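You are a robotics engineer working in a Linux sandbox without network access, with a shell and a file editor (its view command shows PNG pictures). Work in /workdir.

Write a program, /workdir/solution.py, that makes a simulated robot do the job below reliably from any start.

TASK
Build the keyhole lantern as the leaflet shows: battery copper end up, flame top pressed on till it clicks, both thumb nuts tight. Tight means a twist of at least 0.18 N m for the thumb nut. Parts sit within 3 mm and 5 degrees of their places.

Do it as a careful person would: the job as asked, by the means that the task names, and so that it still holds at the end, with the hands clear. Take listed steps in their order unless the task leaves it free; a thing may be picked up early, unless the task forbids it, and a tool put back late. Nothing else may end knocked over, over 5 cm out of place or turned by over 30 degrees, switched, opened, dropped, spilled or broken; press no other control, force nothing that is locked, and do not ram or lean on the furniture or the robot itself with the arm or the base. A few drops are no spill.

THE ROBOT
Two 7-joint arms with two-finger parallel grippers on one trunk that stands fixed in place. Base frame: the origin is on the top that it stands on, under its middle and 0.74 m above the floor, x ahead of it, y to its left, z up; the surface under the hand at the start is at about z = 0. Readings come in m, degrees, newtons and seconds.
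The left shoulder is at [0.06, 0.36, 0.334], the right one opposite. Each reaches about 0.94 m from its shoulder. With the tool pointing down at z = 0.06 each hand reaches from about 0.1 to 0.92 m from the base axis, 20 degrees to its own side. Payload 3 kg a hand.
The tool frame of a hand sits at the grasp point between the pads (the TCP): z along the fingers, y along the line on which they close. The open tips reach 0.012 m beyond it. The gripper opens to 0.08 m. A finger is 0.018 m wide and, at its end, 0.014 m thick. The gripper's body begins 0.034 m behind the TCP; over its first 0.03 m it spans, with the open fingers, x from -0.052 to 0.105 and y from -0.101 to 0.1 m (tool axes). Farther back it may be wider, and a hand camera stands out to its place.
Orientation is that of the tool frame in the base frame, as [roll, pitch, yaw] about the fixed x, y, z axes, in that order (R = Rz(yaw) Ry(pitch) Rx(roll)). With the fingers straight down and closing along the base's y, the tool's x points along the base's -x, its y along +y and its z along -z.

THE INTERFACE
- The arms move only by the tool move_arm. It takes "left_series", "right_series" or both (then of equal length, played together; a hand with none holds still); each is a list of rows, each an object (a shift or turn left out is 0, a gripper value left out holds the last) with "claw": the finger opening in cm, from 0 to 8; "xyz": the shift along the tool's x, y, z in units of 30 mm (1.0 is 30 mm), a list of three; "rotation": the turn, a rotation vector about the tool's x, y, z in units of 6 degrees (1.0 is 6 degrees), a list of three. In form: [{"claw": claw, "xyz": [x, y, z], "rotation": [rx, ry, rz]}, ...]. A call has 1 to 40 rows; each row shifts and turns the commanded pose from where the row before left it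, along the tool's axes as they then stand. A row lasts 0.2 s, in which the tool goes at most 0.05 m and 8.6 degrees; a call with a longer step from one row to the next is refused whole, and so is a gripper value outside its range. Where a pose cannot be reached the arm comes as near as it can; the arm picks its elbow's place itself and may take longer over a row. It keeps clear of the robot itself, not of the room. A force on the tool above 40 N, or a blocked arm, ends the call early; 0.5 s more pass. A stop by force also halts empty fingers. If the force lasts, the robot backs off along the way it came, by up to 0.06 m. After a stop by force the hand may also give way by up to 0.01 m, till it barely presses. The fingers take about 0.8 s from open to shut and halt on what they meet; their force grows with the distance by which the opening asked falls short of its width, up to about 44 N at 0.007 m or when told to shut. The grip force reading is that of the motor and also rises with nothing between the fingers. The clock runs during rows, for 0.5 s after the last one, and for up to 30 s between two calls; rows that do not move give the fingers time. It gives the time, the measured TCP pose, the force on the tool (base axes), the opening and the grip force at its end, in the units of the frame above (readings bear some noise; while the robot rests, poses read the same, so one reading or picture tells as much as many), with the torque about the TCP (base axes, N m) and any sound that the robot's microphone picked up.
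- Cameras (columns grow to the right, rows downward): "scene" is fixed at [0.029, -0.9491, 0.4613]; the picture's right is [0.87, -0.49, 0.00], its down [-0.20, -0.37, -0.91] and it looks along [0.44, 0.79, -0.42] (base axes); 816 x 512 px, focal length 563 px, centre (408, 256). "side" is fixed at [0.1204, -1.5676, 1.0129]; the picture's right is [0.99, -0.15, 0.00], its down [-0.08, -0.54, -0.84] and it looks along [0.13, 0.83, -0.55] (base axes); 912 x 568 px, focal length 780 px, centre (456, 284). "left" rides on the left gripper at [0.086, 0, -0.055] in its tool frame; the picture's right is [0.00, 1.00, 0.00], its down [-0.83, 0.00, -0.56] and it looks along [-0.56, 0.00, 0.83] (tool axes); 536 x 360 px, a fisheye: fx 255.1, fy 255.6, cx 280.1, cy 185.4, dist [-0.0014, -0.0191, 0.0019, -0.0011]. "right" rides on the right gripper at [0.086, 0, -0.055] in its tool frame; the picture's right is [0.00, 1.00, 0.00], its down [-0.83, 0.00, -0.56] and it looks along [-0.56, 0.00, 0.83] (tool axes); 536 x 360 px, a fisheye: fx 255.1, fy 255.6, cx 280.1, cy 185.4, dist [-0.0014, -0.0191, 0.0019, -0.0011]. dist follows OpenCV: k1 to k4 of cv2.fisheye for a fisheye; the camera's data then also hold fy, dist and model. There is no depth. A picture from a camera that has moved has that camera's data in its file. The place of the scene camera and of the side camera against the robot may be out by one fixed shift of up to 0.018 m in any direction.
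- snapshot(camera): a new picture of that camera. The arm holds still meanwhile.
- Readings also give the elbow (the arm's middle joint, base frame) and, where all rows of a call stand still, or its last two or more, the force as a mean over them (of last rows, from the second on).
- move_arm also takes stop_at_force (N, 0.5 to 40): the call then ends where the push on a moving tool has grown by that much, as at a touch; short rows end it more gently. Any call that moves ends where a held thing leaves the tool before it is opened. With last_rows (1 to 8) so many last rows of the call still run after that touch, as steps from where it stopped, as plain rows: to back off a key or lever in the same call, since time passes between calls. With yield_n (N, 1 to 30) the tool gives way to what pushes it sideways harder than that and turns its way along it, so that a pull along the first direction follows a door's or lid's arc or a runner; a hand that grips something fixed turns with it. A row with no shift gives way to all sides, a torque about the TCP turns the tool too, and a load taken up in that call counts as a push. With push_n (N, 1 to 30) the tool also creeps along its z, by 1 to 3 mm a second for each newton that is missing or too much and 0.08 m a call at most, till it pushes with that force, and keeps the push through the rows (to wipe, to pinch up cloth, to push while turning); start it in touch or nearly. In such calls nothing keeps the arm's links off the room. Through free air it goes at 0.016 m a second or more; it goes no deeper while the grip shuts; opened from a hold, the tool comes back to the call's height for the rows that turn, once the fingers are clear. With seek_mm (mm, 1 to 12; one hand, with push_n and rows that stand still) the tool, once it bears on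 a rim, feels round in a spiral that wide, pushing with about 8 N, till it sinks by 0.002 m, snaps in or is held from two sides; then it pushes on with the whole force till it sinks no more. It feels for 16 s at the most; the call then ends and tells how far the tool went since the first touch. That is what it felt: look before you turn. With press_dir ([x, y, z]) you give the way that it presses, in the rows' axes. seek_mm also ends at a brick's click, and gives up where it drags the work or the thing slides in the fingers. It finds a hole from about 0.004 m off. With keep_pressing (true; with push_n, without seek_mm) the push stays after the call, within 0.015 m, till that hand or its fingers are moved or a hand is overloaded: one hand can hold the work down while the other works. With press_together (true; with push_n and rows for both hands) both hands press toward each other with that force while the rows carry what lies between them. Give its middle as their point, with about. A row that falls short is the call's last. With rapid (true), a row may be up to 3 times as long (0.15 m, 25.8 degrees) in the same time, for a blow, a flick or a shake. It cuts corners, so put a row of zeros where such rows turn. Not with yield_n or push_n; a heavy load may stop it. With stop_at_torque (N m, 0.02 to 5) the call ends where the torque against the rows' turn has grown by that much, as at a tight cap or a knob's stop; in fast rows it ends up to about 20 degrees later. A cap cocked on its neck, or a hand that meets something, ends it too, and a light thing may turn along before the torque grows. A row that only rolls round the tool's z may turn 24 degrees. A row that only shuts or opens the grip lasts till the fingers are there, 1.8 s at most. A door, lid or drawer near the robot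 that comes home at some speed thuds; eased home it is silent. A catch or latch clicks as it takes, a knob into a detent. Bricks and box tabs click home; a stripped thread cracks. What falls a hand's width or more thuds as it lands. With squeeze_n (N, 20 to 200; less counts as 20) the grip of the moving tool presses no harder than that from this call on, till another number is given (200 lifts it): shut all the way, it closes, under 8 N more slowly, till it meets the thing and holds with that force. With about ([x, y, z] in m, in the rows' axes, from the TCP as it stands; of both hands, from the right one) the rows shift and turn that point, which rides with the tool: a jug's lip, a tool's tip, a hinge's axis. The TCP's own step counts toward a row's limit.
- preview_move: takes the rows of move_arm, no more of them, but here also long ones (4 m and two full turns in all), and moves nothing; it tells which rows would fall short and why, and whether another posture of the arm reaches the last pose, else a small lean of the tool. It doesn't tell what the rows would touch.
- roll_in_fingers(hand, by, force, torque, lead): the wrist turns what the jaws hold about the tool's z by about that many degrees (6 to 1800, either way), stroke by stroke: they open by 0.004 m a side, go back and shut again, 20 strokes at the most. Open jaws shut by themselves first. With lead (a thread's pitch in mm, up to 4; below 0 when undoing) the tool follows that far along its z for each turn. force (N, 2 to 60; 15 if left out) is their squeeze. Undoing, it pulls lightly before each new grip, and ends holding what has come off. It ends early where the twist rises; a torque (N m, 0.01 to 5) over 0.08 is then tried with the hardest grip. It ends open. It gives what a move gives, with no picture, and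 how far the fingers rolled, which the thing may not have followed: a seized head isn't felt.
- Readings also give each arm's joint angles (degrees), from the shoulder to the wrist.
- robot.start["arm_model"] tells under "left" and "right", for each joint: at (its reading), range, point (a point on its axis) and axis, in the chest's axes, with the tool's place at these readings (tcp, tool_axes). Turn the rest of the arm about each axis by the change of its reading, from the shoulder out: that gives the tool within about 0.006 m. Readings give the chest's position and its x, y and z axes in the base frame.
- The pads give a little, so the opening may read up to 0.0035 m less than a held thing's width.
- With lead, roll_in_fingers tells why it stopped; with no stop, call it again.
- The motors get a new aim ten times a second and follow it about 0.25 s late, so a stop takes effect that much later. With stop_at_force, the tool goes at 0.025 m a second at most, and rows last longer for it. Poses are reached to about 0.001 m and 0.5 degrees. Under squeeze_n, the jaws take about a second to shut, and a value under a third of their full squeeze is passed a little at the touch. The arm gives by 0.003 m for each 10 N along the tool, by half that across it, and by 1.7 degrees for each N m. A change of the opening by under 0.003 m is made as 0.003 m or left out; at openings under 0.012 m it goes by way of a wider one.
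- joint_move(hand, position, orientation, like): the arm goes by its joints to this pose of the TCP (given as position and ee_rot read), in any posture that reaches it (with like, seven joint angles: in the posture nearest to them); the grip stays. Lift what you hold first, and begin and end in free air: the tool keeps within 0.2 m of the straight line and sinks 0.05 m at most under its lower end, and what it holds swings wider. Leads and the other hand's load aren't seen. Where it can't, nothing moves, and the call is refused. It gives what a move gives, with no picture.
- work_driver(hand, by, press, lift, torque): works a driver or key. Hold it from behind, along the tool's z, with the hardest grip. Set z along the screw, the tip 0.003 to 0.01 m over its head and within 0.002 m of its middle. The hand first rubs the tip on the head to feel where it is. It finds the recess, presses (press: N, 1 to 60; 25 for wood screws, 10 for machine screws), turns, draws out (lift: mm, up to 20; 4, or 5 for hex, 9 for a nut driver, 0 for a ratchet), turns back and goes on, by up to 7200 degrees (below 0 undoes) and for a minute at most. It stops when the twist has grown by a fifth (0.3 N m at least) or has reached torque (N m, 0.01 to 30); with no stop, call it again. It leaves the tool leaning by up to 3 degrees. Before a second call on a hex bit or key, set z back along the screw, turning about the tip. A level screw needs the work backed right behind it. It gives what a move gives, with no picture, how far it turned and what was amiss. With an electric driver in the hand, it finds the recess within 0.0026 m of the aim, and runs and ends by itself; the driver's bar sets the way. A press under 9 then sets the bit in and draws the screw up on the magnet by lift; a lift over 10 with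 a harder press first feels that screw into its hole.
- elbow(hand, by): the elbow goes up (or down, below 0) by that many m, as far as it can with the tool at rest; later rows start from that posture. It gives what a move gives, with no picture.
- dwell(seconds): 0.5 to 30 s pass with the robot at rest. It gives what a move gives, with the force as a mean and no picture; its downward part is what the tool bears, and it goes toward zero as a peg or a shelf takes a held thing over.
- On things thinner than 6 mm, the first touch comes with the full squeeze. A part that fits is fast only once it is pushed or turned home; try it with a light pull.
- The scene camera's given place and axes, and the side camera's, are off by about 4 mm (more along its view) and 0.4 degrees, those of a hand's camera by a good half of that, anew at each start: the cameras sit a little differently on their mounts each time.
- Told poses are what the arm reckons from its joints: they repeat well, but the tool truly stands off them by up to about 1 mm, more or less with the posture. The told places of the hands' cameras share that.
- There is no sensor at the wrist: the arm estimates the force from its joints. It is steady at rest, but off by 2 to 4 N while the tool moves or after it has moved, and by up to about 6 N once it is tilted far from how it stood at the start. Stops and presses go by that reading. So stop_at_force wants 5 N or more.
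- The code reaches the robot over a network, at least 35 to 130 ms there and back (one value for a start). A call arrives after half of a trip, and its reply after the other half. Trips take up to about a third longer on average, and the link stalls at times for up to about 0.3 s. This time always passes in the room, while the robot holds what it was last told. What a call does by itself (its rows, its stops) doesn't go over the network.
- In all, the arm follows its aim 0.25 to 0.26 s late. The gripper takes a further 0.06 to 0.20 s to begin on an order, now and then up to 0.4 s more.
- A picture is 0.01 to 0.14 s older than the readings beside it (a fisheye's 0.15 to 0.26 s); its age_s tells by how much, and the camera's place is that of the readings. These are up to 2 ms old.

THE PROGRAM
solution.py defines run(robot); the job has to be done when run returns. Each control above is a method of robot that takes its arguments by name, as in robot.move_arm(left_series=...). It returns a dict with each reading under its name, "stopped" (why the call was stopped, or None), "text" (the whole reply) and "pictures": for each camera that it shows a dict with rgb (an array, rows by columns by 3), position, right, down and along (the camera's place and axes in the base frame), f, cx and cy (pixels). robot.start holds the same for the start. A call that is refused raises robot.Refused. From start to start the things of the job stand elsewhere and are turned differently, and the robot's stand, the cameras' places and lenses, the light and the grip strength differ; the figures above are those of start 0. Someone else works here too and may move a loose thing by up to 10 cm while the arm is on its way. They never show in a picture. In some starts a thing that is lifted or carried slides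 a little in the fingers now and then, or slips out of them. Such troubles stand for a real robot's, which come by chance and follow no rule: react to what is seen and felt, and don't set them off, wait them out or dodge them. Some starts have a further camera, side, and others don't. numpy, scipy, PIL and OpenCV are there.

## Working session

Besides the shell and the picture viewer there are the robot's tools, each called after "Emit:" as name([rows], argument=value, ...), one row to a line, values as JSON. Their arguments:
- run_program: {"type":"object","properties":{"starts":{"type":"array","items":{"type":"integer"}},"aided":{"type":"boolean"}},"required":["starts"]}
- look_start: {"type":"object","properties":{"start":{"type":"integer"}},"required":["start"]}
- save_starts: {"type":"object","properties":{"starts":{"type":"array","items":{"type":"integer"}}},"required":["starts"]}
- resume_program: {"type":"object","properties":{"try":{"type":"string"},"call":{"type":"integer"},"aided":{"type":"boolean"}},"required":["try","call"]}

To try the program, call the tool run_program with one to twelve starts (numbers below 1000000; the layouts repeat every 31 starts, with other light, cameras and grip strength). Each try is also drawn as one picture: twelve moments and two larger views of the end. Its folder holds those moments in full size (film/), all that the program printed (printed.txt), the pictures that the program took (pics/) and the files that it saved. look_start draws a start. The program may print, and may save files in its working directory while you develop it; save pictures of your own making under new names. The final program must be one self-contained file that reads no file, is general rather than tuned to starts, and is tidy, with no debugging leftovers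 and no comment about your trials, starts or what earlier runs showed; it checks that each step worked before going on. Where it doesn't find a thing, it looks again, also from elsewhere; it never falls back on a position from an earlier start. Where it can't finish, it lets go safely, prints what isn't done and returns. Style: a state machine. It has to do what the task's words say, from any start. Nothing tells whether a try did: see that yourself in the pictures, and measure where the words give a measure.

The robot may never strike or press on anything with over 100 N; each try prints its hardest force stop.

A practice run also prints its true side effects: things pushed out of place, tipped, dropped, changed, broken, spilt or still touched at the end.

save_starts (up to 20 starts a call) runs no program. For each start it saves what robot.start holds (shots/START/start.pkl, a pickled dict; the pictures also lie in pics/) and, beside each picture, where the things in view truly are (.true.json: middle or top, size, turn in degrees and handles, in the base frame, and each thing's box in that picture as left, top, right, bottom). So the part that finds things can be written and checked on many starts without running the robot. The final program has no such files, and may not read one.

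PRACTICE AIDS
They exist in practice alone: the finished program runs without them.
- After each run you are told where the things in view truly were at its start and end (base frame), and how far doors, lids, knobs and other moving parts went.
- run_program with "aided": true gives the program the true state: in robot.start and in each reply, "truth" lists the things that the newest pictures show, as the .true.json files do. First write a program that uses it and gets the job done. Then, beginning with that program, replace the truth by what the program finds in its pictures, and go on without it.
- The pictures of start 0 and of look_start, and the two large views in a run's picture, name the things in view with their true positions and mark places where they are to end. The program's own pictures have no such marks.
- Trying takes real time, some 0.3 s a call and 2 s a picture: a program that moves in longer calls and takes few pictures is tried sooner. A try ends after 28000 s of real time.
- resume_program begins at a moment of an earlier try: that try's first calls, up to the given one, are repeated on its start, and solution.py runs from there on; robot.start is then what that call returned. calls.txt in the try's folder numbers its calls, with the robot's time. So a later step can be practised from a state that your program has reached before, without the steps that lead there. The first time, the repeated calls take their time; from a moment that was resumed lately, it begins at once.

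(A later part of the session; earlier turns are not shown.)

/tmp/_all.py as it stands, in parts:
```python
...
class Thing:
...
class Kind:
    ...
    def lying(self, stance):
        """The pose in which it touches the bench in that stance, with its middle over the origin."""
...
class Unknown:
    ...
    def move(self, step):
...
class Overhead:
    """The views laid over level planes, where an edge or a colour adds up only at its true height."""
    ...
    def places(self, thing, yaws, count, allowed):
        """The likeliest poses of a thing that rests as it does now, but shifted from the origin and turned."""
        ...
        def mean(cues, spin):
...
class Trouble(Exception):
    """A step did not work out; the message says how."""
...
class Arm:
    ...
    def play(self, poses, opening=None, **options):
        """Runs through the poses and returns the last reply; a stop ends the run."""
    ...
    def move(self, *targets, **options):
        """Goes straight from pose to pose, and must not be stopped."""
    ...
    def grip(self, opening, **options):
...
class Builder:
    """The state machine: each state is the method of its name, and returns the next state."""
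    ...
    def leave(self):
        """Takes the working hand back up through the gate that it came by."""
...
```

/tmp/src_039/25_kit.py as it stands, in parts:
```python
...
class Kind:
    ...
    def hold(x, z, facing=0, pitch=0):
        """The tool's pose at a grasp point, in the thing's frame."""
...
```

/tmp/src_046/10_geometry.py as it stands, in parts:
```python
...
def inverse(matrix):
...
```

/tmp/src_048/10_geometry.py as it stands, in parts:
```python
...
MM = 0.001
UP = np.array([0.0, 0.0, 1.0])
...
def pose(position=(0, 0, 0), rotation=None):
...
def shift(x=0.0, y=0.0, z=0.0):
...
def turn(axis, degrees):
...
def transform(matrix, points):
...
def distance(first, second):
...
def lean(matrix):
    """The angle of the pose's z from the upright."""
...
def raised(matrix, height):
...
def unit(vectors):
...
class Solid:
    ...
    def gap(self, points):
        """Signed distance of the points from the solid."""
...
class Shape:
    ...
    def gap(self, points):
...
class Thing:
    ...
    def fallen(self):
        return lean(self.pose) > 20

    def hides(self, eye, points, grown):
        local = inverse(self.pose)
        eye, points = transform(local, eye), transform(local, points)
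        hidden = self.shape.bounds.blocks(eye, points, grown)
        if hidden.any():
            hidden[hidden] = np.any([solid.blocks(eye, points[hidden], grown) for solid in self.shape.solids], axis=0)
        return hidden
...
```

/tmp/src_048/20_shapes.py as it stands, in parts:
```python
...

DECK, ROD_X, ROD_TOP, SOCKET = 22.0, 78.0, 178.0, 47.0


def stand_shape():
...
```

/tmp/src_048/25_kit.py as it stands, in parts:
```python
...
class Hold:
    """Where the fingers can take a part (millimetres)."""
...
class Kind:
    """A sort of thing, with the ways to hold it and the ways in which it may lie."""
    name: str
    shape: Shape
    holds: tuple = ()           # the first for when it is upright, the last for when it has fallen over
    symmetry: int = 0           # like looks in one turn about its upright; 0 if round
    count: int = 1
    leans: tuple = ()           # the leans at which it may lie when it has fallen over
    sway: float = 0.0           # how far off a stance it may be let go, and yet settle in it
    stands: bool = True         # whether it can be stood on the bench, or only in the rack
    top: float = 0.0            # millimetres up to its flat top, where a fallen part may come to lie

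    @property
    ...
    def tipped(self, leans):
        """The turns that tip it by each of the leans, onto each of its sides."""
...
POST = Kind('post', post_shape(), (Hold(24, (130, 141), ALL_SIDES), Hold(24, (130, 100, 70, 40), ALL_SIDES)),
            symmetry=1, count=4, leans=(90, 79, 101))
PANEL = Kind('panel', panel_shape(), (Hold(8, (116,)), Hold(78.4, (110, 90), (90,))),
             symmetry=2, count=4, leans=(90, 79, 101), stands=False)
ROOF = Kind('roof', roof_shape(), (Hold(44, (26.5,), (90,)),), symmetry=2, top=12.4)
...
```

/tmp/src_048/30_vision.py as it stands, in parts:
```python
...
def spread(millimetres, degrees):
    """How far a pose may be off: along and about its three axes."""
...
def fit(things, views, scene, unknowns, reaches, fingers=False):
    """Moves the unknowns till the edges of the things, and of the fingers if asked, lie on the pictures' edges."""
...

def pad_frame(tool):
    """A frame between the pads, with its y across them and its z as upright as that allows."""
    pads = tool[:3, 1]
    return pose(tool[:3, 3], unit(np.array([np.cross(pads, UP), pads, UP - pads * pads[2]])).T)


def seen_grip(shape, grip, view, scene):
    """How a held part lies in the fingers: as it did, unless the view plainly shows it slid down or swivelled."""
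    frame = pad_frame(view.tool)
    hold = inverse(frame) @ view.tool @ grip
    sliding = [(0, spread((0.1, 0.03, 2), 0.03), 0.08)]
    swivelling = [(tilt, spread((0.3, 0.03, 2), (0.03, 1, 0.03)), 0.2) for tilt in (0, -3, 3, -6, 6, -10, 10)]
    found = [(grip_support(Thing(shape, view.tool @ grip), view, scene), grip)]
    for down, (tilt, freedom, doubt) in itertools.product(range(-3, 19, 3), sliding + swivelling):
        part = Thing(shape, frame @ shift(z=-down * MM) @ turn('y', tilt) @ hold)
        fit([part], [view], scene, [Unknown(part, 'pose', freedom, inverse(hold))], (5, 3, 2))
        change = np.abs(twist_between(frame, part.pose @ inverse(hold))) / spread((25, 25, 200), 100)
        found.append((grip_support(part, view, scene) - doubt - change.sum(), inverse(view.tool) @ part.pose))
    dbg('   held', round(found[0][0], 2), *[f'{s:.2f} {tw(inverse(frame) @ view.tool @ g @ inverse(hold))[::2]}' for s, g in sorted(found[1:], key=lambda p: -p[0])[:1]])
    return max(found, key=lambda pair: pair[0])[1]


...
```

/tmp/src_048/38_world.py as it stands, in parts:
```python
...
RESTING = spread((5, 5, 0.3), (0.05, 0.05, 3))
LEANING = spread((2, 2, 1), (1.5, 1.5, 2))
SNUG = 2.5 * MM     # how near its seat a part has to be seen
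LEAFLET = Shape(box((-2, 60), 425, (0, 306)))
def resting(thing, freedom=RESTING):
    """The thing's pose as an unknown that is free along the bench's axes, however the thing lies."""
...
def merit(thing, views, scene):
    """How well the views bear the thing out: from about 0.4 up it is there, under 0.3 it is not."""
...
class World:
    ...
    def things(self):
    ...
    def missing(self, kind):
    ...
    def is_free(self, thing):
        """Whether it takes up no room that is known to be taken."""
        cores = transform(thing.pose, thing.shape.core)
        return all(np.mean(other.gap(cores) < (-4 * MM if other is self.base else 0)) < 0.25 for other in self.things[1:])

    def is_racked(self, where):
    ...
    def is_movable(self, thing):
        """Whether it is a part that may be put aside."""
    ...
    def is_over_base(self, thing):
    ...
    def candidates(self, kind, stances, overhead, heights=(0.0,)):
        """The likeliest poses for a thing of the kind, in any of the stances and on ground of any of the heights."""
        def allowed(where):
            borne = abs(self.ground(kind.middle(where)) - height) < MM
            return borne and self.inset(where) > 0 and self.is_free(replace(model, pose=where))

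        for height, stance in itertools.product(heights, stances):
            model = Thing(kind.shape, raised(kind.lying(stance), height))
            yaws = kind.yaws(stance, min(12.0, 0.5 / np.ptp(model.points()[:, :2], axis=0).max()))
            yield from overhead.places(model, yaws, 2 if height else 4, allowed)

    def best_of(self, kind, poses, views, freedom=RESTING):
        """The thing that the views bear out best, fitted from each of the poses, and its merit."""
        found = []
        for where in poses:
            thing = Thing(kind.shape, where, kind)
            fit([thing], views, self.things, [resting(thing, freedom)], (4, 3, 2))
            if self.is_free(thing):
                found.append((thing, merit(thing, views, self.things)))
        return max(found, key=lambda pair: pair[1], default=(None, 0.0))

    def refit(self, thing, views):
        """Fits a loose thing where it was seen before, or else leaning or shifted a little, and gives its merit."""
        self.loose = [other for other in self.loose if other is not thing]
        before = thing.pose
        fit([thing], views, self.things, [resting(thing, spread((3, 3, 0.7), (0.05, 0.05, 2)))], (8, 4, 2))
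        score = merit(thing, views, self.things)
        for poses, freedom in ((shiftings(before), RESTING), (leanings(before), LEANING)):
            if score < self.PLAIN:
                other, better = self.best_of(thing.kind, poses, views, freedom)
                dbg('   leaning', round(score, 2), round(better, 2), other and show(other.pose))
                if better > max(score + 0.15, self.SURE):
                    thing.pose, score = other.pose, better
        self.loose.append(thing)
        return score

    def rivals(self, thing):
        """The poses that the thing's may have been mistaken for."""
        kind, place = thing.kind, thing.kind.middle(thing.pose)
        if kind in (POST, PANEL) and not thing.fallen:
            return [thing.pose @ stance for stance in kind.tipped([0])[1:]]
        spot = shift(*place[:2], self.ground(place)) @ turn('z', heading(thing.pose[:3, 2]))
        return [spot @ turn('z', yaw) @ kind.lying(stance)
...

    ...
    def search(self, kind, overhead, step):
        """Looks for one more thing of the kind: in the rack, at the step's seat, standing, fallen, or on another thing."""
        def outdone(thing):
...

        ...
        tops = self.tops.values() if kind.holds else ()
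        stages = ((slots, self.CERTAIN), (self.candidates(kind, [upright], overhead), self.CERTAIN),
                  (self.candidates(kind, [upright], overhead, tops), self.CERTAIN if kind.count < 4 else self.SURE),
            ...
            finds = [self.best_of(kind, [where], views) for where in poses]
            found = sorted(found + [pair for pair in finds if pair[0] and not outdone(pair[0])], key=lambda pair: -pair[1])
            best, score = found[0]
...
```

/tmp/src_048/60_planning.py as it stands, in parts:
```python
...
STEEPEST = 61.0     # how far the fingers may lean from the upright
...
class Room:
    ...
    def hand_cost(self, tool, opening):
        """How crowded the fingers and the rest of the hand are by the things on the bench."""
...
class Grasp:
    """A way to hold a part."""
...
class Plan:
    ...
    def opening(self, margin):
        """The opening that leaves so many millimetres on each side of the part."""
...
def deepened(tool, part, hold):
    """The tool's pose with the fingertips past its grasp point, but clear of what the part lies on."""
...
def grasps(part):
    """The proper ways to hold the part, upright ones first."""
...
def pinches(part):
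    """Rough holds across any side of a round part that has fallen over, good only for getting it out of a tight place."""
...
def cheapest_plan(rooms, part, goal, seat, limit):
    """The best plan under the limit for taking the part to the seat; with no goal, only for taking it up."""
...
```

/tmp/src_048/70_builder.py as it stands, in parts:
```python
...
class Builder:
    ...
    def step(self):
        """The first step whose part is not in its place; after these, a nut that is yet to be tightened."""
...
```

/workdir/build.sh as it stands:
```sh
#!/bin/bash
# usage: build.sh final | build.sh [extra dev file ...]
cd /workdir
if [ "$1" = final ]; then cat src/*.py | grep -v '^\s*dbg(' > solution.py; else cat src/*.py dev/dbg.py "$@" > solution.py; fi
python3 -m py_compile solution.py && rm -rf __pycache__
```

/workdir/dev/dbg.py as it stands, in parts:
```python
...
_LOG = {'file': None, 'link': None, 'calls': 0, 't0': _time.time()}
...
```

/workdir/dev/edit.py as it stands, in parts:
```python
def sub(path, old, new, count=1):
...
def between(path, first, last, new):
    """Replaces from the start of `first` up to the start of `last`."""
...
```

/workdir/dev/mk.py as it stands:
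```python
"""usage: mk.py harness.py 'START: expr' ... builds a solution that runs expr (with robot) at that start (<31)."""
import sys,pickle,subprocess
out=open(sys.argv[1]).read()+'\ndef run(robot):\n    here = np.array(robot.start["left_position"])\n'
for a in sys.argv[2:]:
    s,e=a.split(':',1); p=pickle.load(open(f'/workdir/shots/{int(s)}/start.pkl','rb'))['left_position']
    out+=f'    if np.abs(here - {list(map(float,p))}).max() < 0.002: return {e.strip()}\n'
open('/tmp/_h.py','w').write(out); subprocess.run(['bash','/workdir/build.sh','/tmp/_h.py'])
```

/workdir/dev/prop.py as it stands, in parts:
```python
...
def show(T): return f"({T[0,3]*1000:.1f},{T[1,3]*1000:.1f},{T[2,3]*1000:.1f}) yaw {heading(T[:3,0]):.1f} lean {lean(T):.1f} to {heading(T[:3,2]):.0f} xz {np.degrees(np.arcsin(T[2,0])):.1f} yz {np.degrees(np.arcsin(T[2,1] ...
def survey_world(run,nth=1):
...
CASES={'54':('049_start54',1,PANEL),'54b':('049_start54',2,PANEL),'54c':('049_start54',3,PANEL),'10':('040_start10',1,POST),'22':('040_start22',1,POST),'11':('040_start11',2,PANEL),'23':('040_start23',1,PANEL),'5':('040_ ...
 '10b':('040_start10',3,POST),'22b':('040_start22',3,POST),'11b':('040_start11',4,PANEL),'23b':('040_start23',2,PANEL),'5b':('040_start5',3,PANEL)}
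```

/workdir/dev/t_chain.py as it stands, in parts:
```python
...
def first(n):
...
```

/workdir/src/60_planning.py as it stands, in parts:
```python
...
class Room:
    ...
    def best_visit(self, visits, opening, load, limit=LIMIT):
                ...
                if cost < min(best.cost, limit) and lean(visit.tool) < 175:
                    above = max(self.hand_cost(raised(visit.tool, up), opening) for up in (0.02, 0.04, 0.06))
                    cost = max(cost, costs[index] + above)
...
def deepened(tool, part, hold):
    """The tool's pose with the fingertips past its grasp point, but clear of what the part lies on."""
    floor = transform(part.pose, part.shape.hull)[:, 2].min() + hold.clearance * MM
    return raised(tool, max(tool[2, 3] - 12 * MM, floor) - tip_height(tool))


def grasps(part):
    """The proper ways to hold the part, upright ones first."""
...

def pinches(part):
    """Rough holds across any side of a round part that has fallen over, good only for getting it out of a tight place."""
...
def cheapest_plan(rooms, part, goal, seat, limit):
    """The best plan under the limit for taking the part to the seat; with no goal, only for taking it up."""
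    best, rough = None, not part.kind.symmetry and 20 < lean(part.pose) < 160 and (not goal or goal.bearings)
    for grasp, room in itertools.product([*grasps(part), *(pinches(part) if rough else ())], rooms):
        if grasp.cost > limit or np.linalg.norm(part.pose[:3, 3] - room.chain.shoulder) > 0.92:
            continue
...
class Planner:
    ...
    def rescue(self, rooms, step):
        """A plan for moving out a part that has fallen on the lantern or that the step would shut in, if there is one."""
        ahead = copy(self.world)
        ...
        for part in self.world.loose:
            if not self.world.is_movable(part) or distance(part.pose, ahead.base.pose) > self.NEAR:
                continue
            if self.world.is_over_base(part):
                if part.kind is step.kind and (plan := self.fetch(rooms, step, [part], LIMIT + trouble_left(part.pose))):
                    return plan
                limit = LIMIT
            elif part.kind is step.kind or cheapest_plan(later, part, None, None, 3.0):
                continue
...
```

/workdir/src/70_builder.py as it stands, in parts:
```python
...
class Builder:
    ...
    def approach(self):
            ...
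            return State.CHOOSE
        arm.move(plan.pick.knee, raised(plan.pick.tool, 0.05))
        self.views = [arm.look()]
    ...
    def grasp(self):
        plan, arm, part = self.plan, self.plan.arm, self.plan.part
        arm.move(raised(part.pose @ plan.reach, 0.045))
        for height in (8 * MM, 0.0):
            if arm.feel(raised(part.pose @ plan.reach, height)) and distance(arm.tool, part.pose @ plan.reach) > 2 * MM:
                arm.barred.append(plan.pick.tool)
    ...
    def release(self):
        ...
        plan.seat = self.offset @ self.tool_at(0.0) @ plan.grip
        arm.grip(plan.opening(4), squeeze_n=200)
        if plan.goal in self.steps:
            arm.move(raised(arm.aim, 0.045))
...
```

```bash
cd /workdir && python3 - <<'E'
exec(open('dev/edit.py').read())
sub('10_geometry.py','''        return lean(self.pose) > 20

''','''        return lean(self.pose) > 20

    @property
    def propped(self):
        """Whether it has flat sides, and yet rests on none of them."""
        return bool(self.kind.symmetry) and np.abs(self.pose[2, :3]).max() < np.cos(np.radians(1))

''')
between('30_vision.py','def pad_frame(tool):','def seen_grip(','')
sub('20_shapes.py','''

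DECK, ROD_X''','''

def pad_frame(tool):
    """A frame between the pads, with its y across them and its z as upright as that allows."""
    pads = tool[:3, 1]
    return pose(tool[:3, 3], unit(np.array([np.cross(pads, UP), pads, UP - pads * pads[2]])).T)


def drawn_up(tool, way):
    """The tool's pose once it has slid up along what lies between the pads."""
    return shift(*way * pad_frame(tool)[:3, 2]) @ tool


DECK, ROD_X''')
sub('25_kit.py',"# the first for when it is upright, the last for when it has fallen over","# the first for when it is upright, the last for when it lies flat")
sub('25_kit.py',"symmetry=1, count=4, leans=(90, 79, 101))","symmetry=1, count=4, leans=(90,))")
sub('25_kit.py',"""(Hold(8, (116,)), Hold(78.4, (110, 90), (90,))),
             symmetry=2, count=4, leans=(90, 79, 101), stands=False)""","""(Hold(8, (116,)), Hold(8, (122,)), Hold(78.4, (110, 90), (90,))),
             symmetry=2, count=4, leans=(90,), stands=False)""")
W='38_world.py'
sub(W,"SNUG = 2.5","PROPPED = spread(5, 5)\nSNUG = 2.5")
sub(W,"""        return all(np.mean(other.gap(cores) < (-4 * MM if other is self.base else 0)) < 0.25 for other in self.things[1:])""",
"""        return all(np.mean(other.gap(cores) < (-4 * MM if other is self.base else 0)) < 0.25 for other in self.things[1:] + self.walls)""")
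sub(W,"borne = abs(self.ground","borne = model.propped or abs(self.ground")
sub(W,"overhead.places(model, yaws, 2 if height else 4, allowed)","overhead.places(model, yaws, 2 if height and not model.propped else 4, allowed)")
sub(W,"fit([thing], views, self.things, [resting(thing, freedom)], (4, 3, 2))","fit([thing], views, self.things, [resting(thing, freedom)], (8, 6, 4, 3, 2) if freedom is PROPPED else (4, 3, 2))")
sub(W,"[resting(thing, spread((3, 3, 0.7), (0.05, 0.05, 2)))], (8, 4, 2))","[resting(thing, freedom)], (8, 4, 2))")
sub(W,"        before = thing.pose\n        fit([thing], views, self.things, [resting(thing, freedom)], (8, 4, 2))","        before, freedom = thing.pose, LEANING if thing.propped else spread((3, 3, 0.7), (0.05, 0.05, 2))\n        fit([thing], views, self.things, [resting(thing, freedom)], (8, 4, 2))")
sub(W,"""        if kind in (POST, PANEL) and not thing.fallen:
            return [thing.pose @ stance for stance in kind.tipped([0])[1:]]
""","""        if thing.propped or kind in (POST, PANEL) and not thing.fallen:
            middle = shift(*kind.middle(np.eye(4)))
            return [thing.pose @ middle @ stance @ inverse(middle) for stance in kind.tipped([0, 180][:1 + thing.fallen])[1:]]
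""")
between(W,"        stages = ((slots","            found = sorted(",'''        slants = kind.tipped(range(8, 121, 8)) if kind.symmetry else ()
        stages = ((slots, RESTING, self.CERTAIN),
                  (self.candidates(kind, [upright], overhead), RESTING, self.CERTAIN),
                  (self.candidates(kind, [upright], overhead, tops), RESTING, self.CERTAIN if kind.count < 4 else self.SURE),
                  (self.candidates(kind, fallen, overhead), RESTING, self.PLAIN),
                  (self.candidates(kind, fallen, overhead, tops), RESTING, self.PLAIN),
                  (self.candidates(kind, slants, overhead, (0.0, 24 * MM)), PROPPED, 0))
        found = [(None, self.SURE)]
        for poses, freedom, enough in stages:
            finds = [self.best_of(kind, [where], views, freedom) for where in poses]
''')
sub(W,"at the step's seat, standing, fallen, or on another thing.","at the step's seat, standing, lying or propped on something.")
P='60_planning.py'
sub(P,"above = max(self.hand_cost(raised(visit.tool, up), opening)","above = max(self.hand_cost(drawn_up(visit.tool, up), opening)")
sub(P,"""    floor = transform(part.pose, part.shape.hull)[:, 2].min() + hold.clearance * MM
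    return raised(tool, max(""","""    floor = transform(part.pose, part.shape.hull)[:, 2].min() + (hold.clearance + abs(tool[2, 1]) * (hold.width / 2 + 20)) * MM
    return drawn_up(tool, max(""")
between(P,"def grasps(part):","def pinches(",'''def grasps(part, hold, drawback):
    """The proper ways to take the part in that hold, upright ones first."""
    twins, unturned = part.kind.twins(part.pose), 90 * (lean(part.pose) > 110)
    slants = sorted(itertools.product(np.arange(-180, 180, 7.5), hold.rolls), key=lambda slant: np.hypot(slant[0], 4 * slant[1]))
    for (pitch, roll), (rank, height), facing in itertools.product(slants, enumerate(hold.heights), hold.facings):
        reach, options = hold.tool(height, facing, pitch), []
        for twin in twins:
            tool = twin @ reach
            if (part.propped or abs(tool[2, 1]) < 0.12) and lean(tool) > 180 - STEEPEST:
                tool = deepened(tool, part, hold)
                options.append((tool @ turn(hold.axis, roll), inverse(tool) @ twin))
                slant = max(180 - lean(tool), abs(pitch) - unturned)
        if options:
            cost = (slant / 20) ** 2 + (roll / 5) ** 2 + rank + drawback
            yield Grasp(cost, options, (hold.width, hold.width + abs(roll) / 7), turn(hold.axis, roll))


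''')
sub(P,"""    best, rough = None, not part.kind.symmetry and 20 < lean(part.pose) < 160 and (not goal or goal.bearings)
    for grasp, room in itertools.product([*grasps(part), *(pinches(part) if rough else ())], rooms):
""","""    holds = part.kind.holds if part.propped else [part.kind.holds[-1 if part.fallen else 0]]
    best, ways = None, [grasp for rank, hold in enumerate(holds) for grasp in grasps(part, hold, 4 * rank)]
    if not part.kind.symmetry and 20 < lean(part.pose) < 160 and (not goal or goal.bearings):
        ways += pinches(part)
    for grasp, room in itertools.product(ways, rooms):
""")
sub(P,"a part that has fallen on the lantern or that the step would shut in, if there is one.","a part that has fallen on or against something, or that the step would shut in.")
sub(P,"""            if not self.world.is_movable(part) or distance(part.pose, ahead.base.pose) > self.NEAR:
                continue
            if self.world.is_over_base(part):
""","""            if not self.world.is_movable(part):
                continue
            if self.world.is_over_base(part) or part.propped and lean(part.pose) > 10:
""")
sub(P,"elif part.kind is step.kind or cheapest_plan(later, part, None, None, 3.0):","elif part.kind is step.kind or distance(part.pose, ahead.base.pose) > self.NEAR or cheapest_plan(later, part, None, None, 3.0):")
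B='70_builder.py'
sub(B,"raised(plan.pick.tool, 0.05)","drawn_up(plan.pick.tool, 0.05)")
sub(B,"raised(part.pose @ plan.reach, 0.045)","drawn_up(part.pose @ plan.reach, 0.045)")
sub(B,"raised(part.pose @ plan.reach, height)","drawn_up(part.pose @ plan.reach, height)")
sub(B,"""        arm.grip(plan.opening(4), squeeze_n=200)
        if plan.goal in self.steps:""","""        eased = raised(arm.aim, max((arm.tool - arm.aim)[2, 3], 0))
        arm.play([eased], plan.opening(4), squeeze_n=200)
        if plan.goal in self.steps:""")
E
cat > dev/t_prop.py <<'E'
exec(open('/workdir/dev/prop.py').read())
VERBOSE[0]=False
for c in sys.argv[1:]:
    run,nth,kind=CASES[c]; w,views,steps=survey_world(run,nth)
    w.loose=[t for t in w.loose if t.kind is not kind or w.is_racked(t.pose) and merit(t,views,w.things)>0.5]
    t0=time.time(); th=w.search(kind,Overhead(views),None)
    print('==',c,kind.name,'missing',w.missing(kind),round(time.time()-t0),'s',th and (show(th.pose),round(merit(th,views,w.things),2)),flush=True)
    for h in w.hunches.get(kind,[]): print('    hunch',show(h.pose),round(merit(h,views,w.things),2))
E
(python3 dev/t_prop.py 54 54b 54c > /tmp/a.txt 2>&1 &  python3 dev/t_prop.py 10 22 19 5 > /tmp/b.txt 2>&1; wait); cat /tmp/a.txt /tmp/b.txt
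```

```text
Traceback (most recent call last):
  File "/workdir/dev/t_prop.py", line 6, in <module>
    t0=time.time(); th=w.search(kind,Overhead(views),None)
                       ~~~~~~~~^^^^^^^^^^^^^^^^^^^^^^^^^^^
  File "/tmp/_all.py", line 1170, in search
    finds = [self.best_of(kind, [where], views, freedom) for where in poses]
                                                                      ^^^^^
  File "/tmp/_all.py", line 1093, in candidates
    yield from overhead.places(model, yaws, 2 if height and not model.propped else 4, allowed)
               ~~~~~~~~~~~~~~~^^^^^^^^^^^^^^^^^^^^^^^^^^^^^^^^^^^^^^^^^^^^^^^^^^^^^^^^^^^^^^^^
  File "/tmp/_all.py", line 989, in places
    return list(itertools.islice(filter(allowed, poses), count))
  File "/tmp/_all.py", line 1087, in allowed
    borne = model.propped or abs(self.ground(kind.middle(where)) - height) < MM
            ^^^^^^^^^^^^^
  File "/tmp/_all.py", line 273, in propped
    return bool(self.kind.symmetry) and np.abs(self.pose[2, :3]).max() < np.cos(np.radians(1))
                ^^^^^^^^^^^^^^^^^^
AttributeError: 'NoneType' object has no attribute 'symmetry'
Traceback (most recent call last):
  File "/workdir/dev/t_prop.py", line 6, in <module>
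    t0=time.time(); th=w.search(kind,Overhead(views),None)
                       ~~~~~~~~^^^^^^^^^^^^^^^^^^^^^^^^^^^
  File "/tmp/_all.py", line 1170, in search
    finds = [self.best_of(kind, [where], views, freedom) for where in poses]
                                                                      ^^^^^
  File "/tmp/_all.py", line 1093, in candidates
    yield from overhead.places(model, yaws, 2 if height and not model.propped else 4, allowed)
               ~~~~~~~~~~~~~~~^^^^^^^^^^^^^^^^^^^^^^^^^^^^^^^^^^^^^^^^^^^^^^^^^^^^^^^^^^^^^^^^
  File "/tmp/_all.py", line 989, in places
    return list(itertools.islice(filter(allowed, poses), count))
  File "/tmp/_all.py", line 1087, in allowed
    borne = model.propped or abs(self.ground(kind.middle(where)) - height) < MM
            ^^^^^^^^^^^^^
  File "/tmp/_all.py", line 273, in propped
    return bool(self.kind.symmetry) and np.abs(self.pose[2, :3]).max() < np.cos(np.radians(1))
                ^^^^^^^^^^^^^^^^^^
AttributeError: 'NoneType' object has no attribute 'symmetry'
```

```bash
cd /workdir && python3 - <<'E'
exec(open('dev/edit.py').read())
W='38_world.py'
sub(W,"model = Thing(kind.shape, raised(kind.lying(stance), height))","model = Thing(kind.shape, raised(kind.lying(stance), height), kind)")
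sub(W,"slants = kind.tipped(range(8, 121, 8)) if kind.symmetry else ()","slants = [kind.tipped([angle])[0] for angle in range(8, 121, 8) if kind.holds and kind.symmetry]")
E
(python3 dev/t_prop.py 54 54b 54c > /tmp/a.txt 2>&1 &  python3 dev/t_prop.py 10 22 19 5 > /tmp/b.txt 2>&1; wait); cat /tmp/a.txt /tmp/b.txt
```

```text
== 54 panel missing 1 84 s ('(425.3,170.7,26.6) yaw 93.9 lean 22.7 to -150 xz 10.4 yz -19.9', np.float64(0.68))
    hunch (425.3,170.7,26.6) yaw 93.9 lean 22.7 to -150 xz 10.4 yz -19.9 0.68
    hunch (392.3,169.5,-6.6) yaw 97.1 lean 5.1 to 168 xz -1.7 yz -4.9 0.33
    hunch (369.1,187.9,4.8) yaw -89.9 lean 7.2 to 1 xz 0.2 yz -7.2 0.32
    hunch (422.4,234.8,52.4) yaw 177.5 lean 105.1 to -93 xz 2.8 yz -74.6 0.31
== 54b panel missing 1 83 s ('(426.5,169.8,26.1) yaw 93.6 lean 22.7 to -154 xz 9.2 yz -20.5', np.float64(0.68))
    hunch (426.5,169.8,26.1) yaw 93.6 lean 22.7 to -154 xz 9.2 yz -20.5 0.68
    hunch (397.8,160.5,18.6) yaw 93.8 lean 8.4 to -136 xz 5.4 yz -6.4 0.4
    hunch (450.2,150.5,35.4) yaw 91.6 lean 33.0 to -178 xz 0.3 yz -33.0 0.35
    hunch (417.0,238.0,56.3) yaw -176.3 lean 103.8 to -88 xz 4.8 yz -75.3 0.33
== 54c panel missing 1 86 s ('(426.2,170.3,25.7) yaw 93.6 lean 22.5 to -153 xz 9.4 yz -20.3', np.float64(0.66))
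    hunch (426.2,170.3,25.7) yaw 93.6 lean 22.5 to -153 xz 9.4 yz -20.3 0.66
    hunch (463.2,148.4,37.1) yaw 90.3 lean 42.4 to 179 xz -1.3 yz -42.4 0.33
    hunch (460.5,246.6,74.5) yaw -179.5 lean 118.3 to -86 xz -7.1 yz -60.7 0.32
    hunch (398.1,149.5,8.9) yaw 95.7 lean 6.9 to -177 xz -0.4 yz -6.9 0.32
== 10 post missing 1 11 s ('(302.7,424.7,12.1) yaw -34.2 lean 90.0 to 142 xz 90.0 yz -0.0', np.float64(0.63))
    hunch (302.7,424.7,12.1) yaw -34.2 lean 90.0 to 142 xz 90.0 yz -0.0 0.63
    hunch (189.5,513.9,11.8) yaw 141.2 lean 90.0 to -38 xz -90.0 yz 0.0 0.54
== 22 post missing 1 6 s ('(421.8,500.9,26.1) yaw -88.2 lean 0.0 to -142 xz -0.0 yz 0.0', np.float64(0.62))
== 19 post missing 1 4 s ('(395.7,223.3,21.9) yaw -100.9 lean 0.0 to -1 xz 0.0 yz -0.0', np.float64(0.65))
== 5 panel missing 1 6 s ('(309.0,134.9,0.0) yaw 83.6 lean 0.0 to 25 xz -0.0 yz 0.0', np.float64(0.67))
```

```bash
cd /workdir && cat > dev/x_slot.py <<'E'
def at_slot(robot, name, nth, seed):
    b = Builder(robot); b.steps[:] = [s for s in b.steps if s.kind.name in ('post', name)]
    rng = np.random.default_rng(seed); count = Counter(); leave = Builder.leave
    def dropping(self):
        p = self.plan
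        if _LOG['state'] == 'GRASP' and p.origin is not None and p.part.kind.name == name and self.world.is_racked(p.origin):
            count[name] += 1
            if count[name] in nth:
                up = raised(p.arm.aim, rng.uniform(0.03, 0.06))
                side = rng.choice([-1, 1]) * rng.uniform(1.5, 4) * MM
                p.arm.move(up, up @ shift(rng.uniform(-3, 3) * MM, side) @ turn('y', rng.uniform(-1.5, 1.5)))
                p.arm.grip(p.opening(2.5)); raise Trouble('DROPPED ON PURPOSE')
        leave(self)
    Builder.leave = dropping
    b.run()
E
python3 dev/mk.py dev/x_slot.py '0: at_slot(robot,"panel",(2,4),0)' '1: at_slot(robot,"panel",(1,3),1)' '2: at_slot(robot,"panel",(1,4),2)' '3: at_slot(robot,"panel",(2,4),3)' '5: at_slot(robot,"panel",(3,4),4)' '7: at_slot(robot,"panel",(4,5),5)' '23: at_slot(robot,"panel",(2,4),6)' '12: at_slot(robot,"panel",(1,3),7)' '9: at_slot(robot,"post",(1,2,3),8)' '15: at_slot(robot,"post",(1,3,4),9)' '16: at_slot(robot,"post",(2,3,4),10)' '17: at_slot(robot,"post",(1,2,4),11)'
```

```text
(no output)
```

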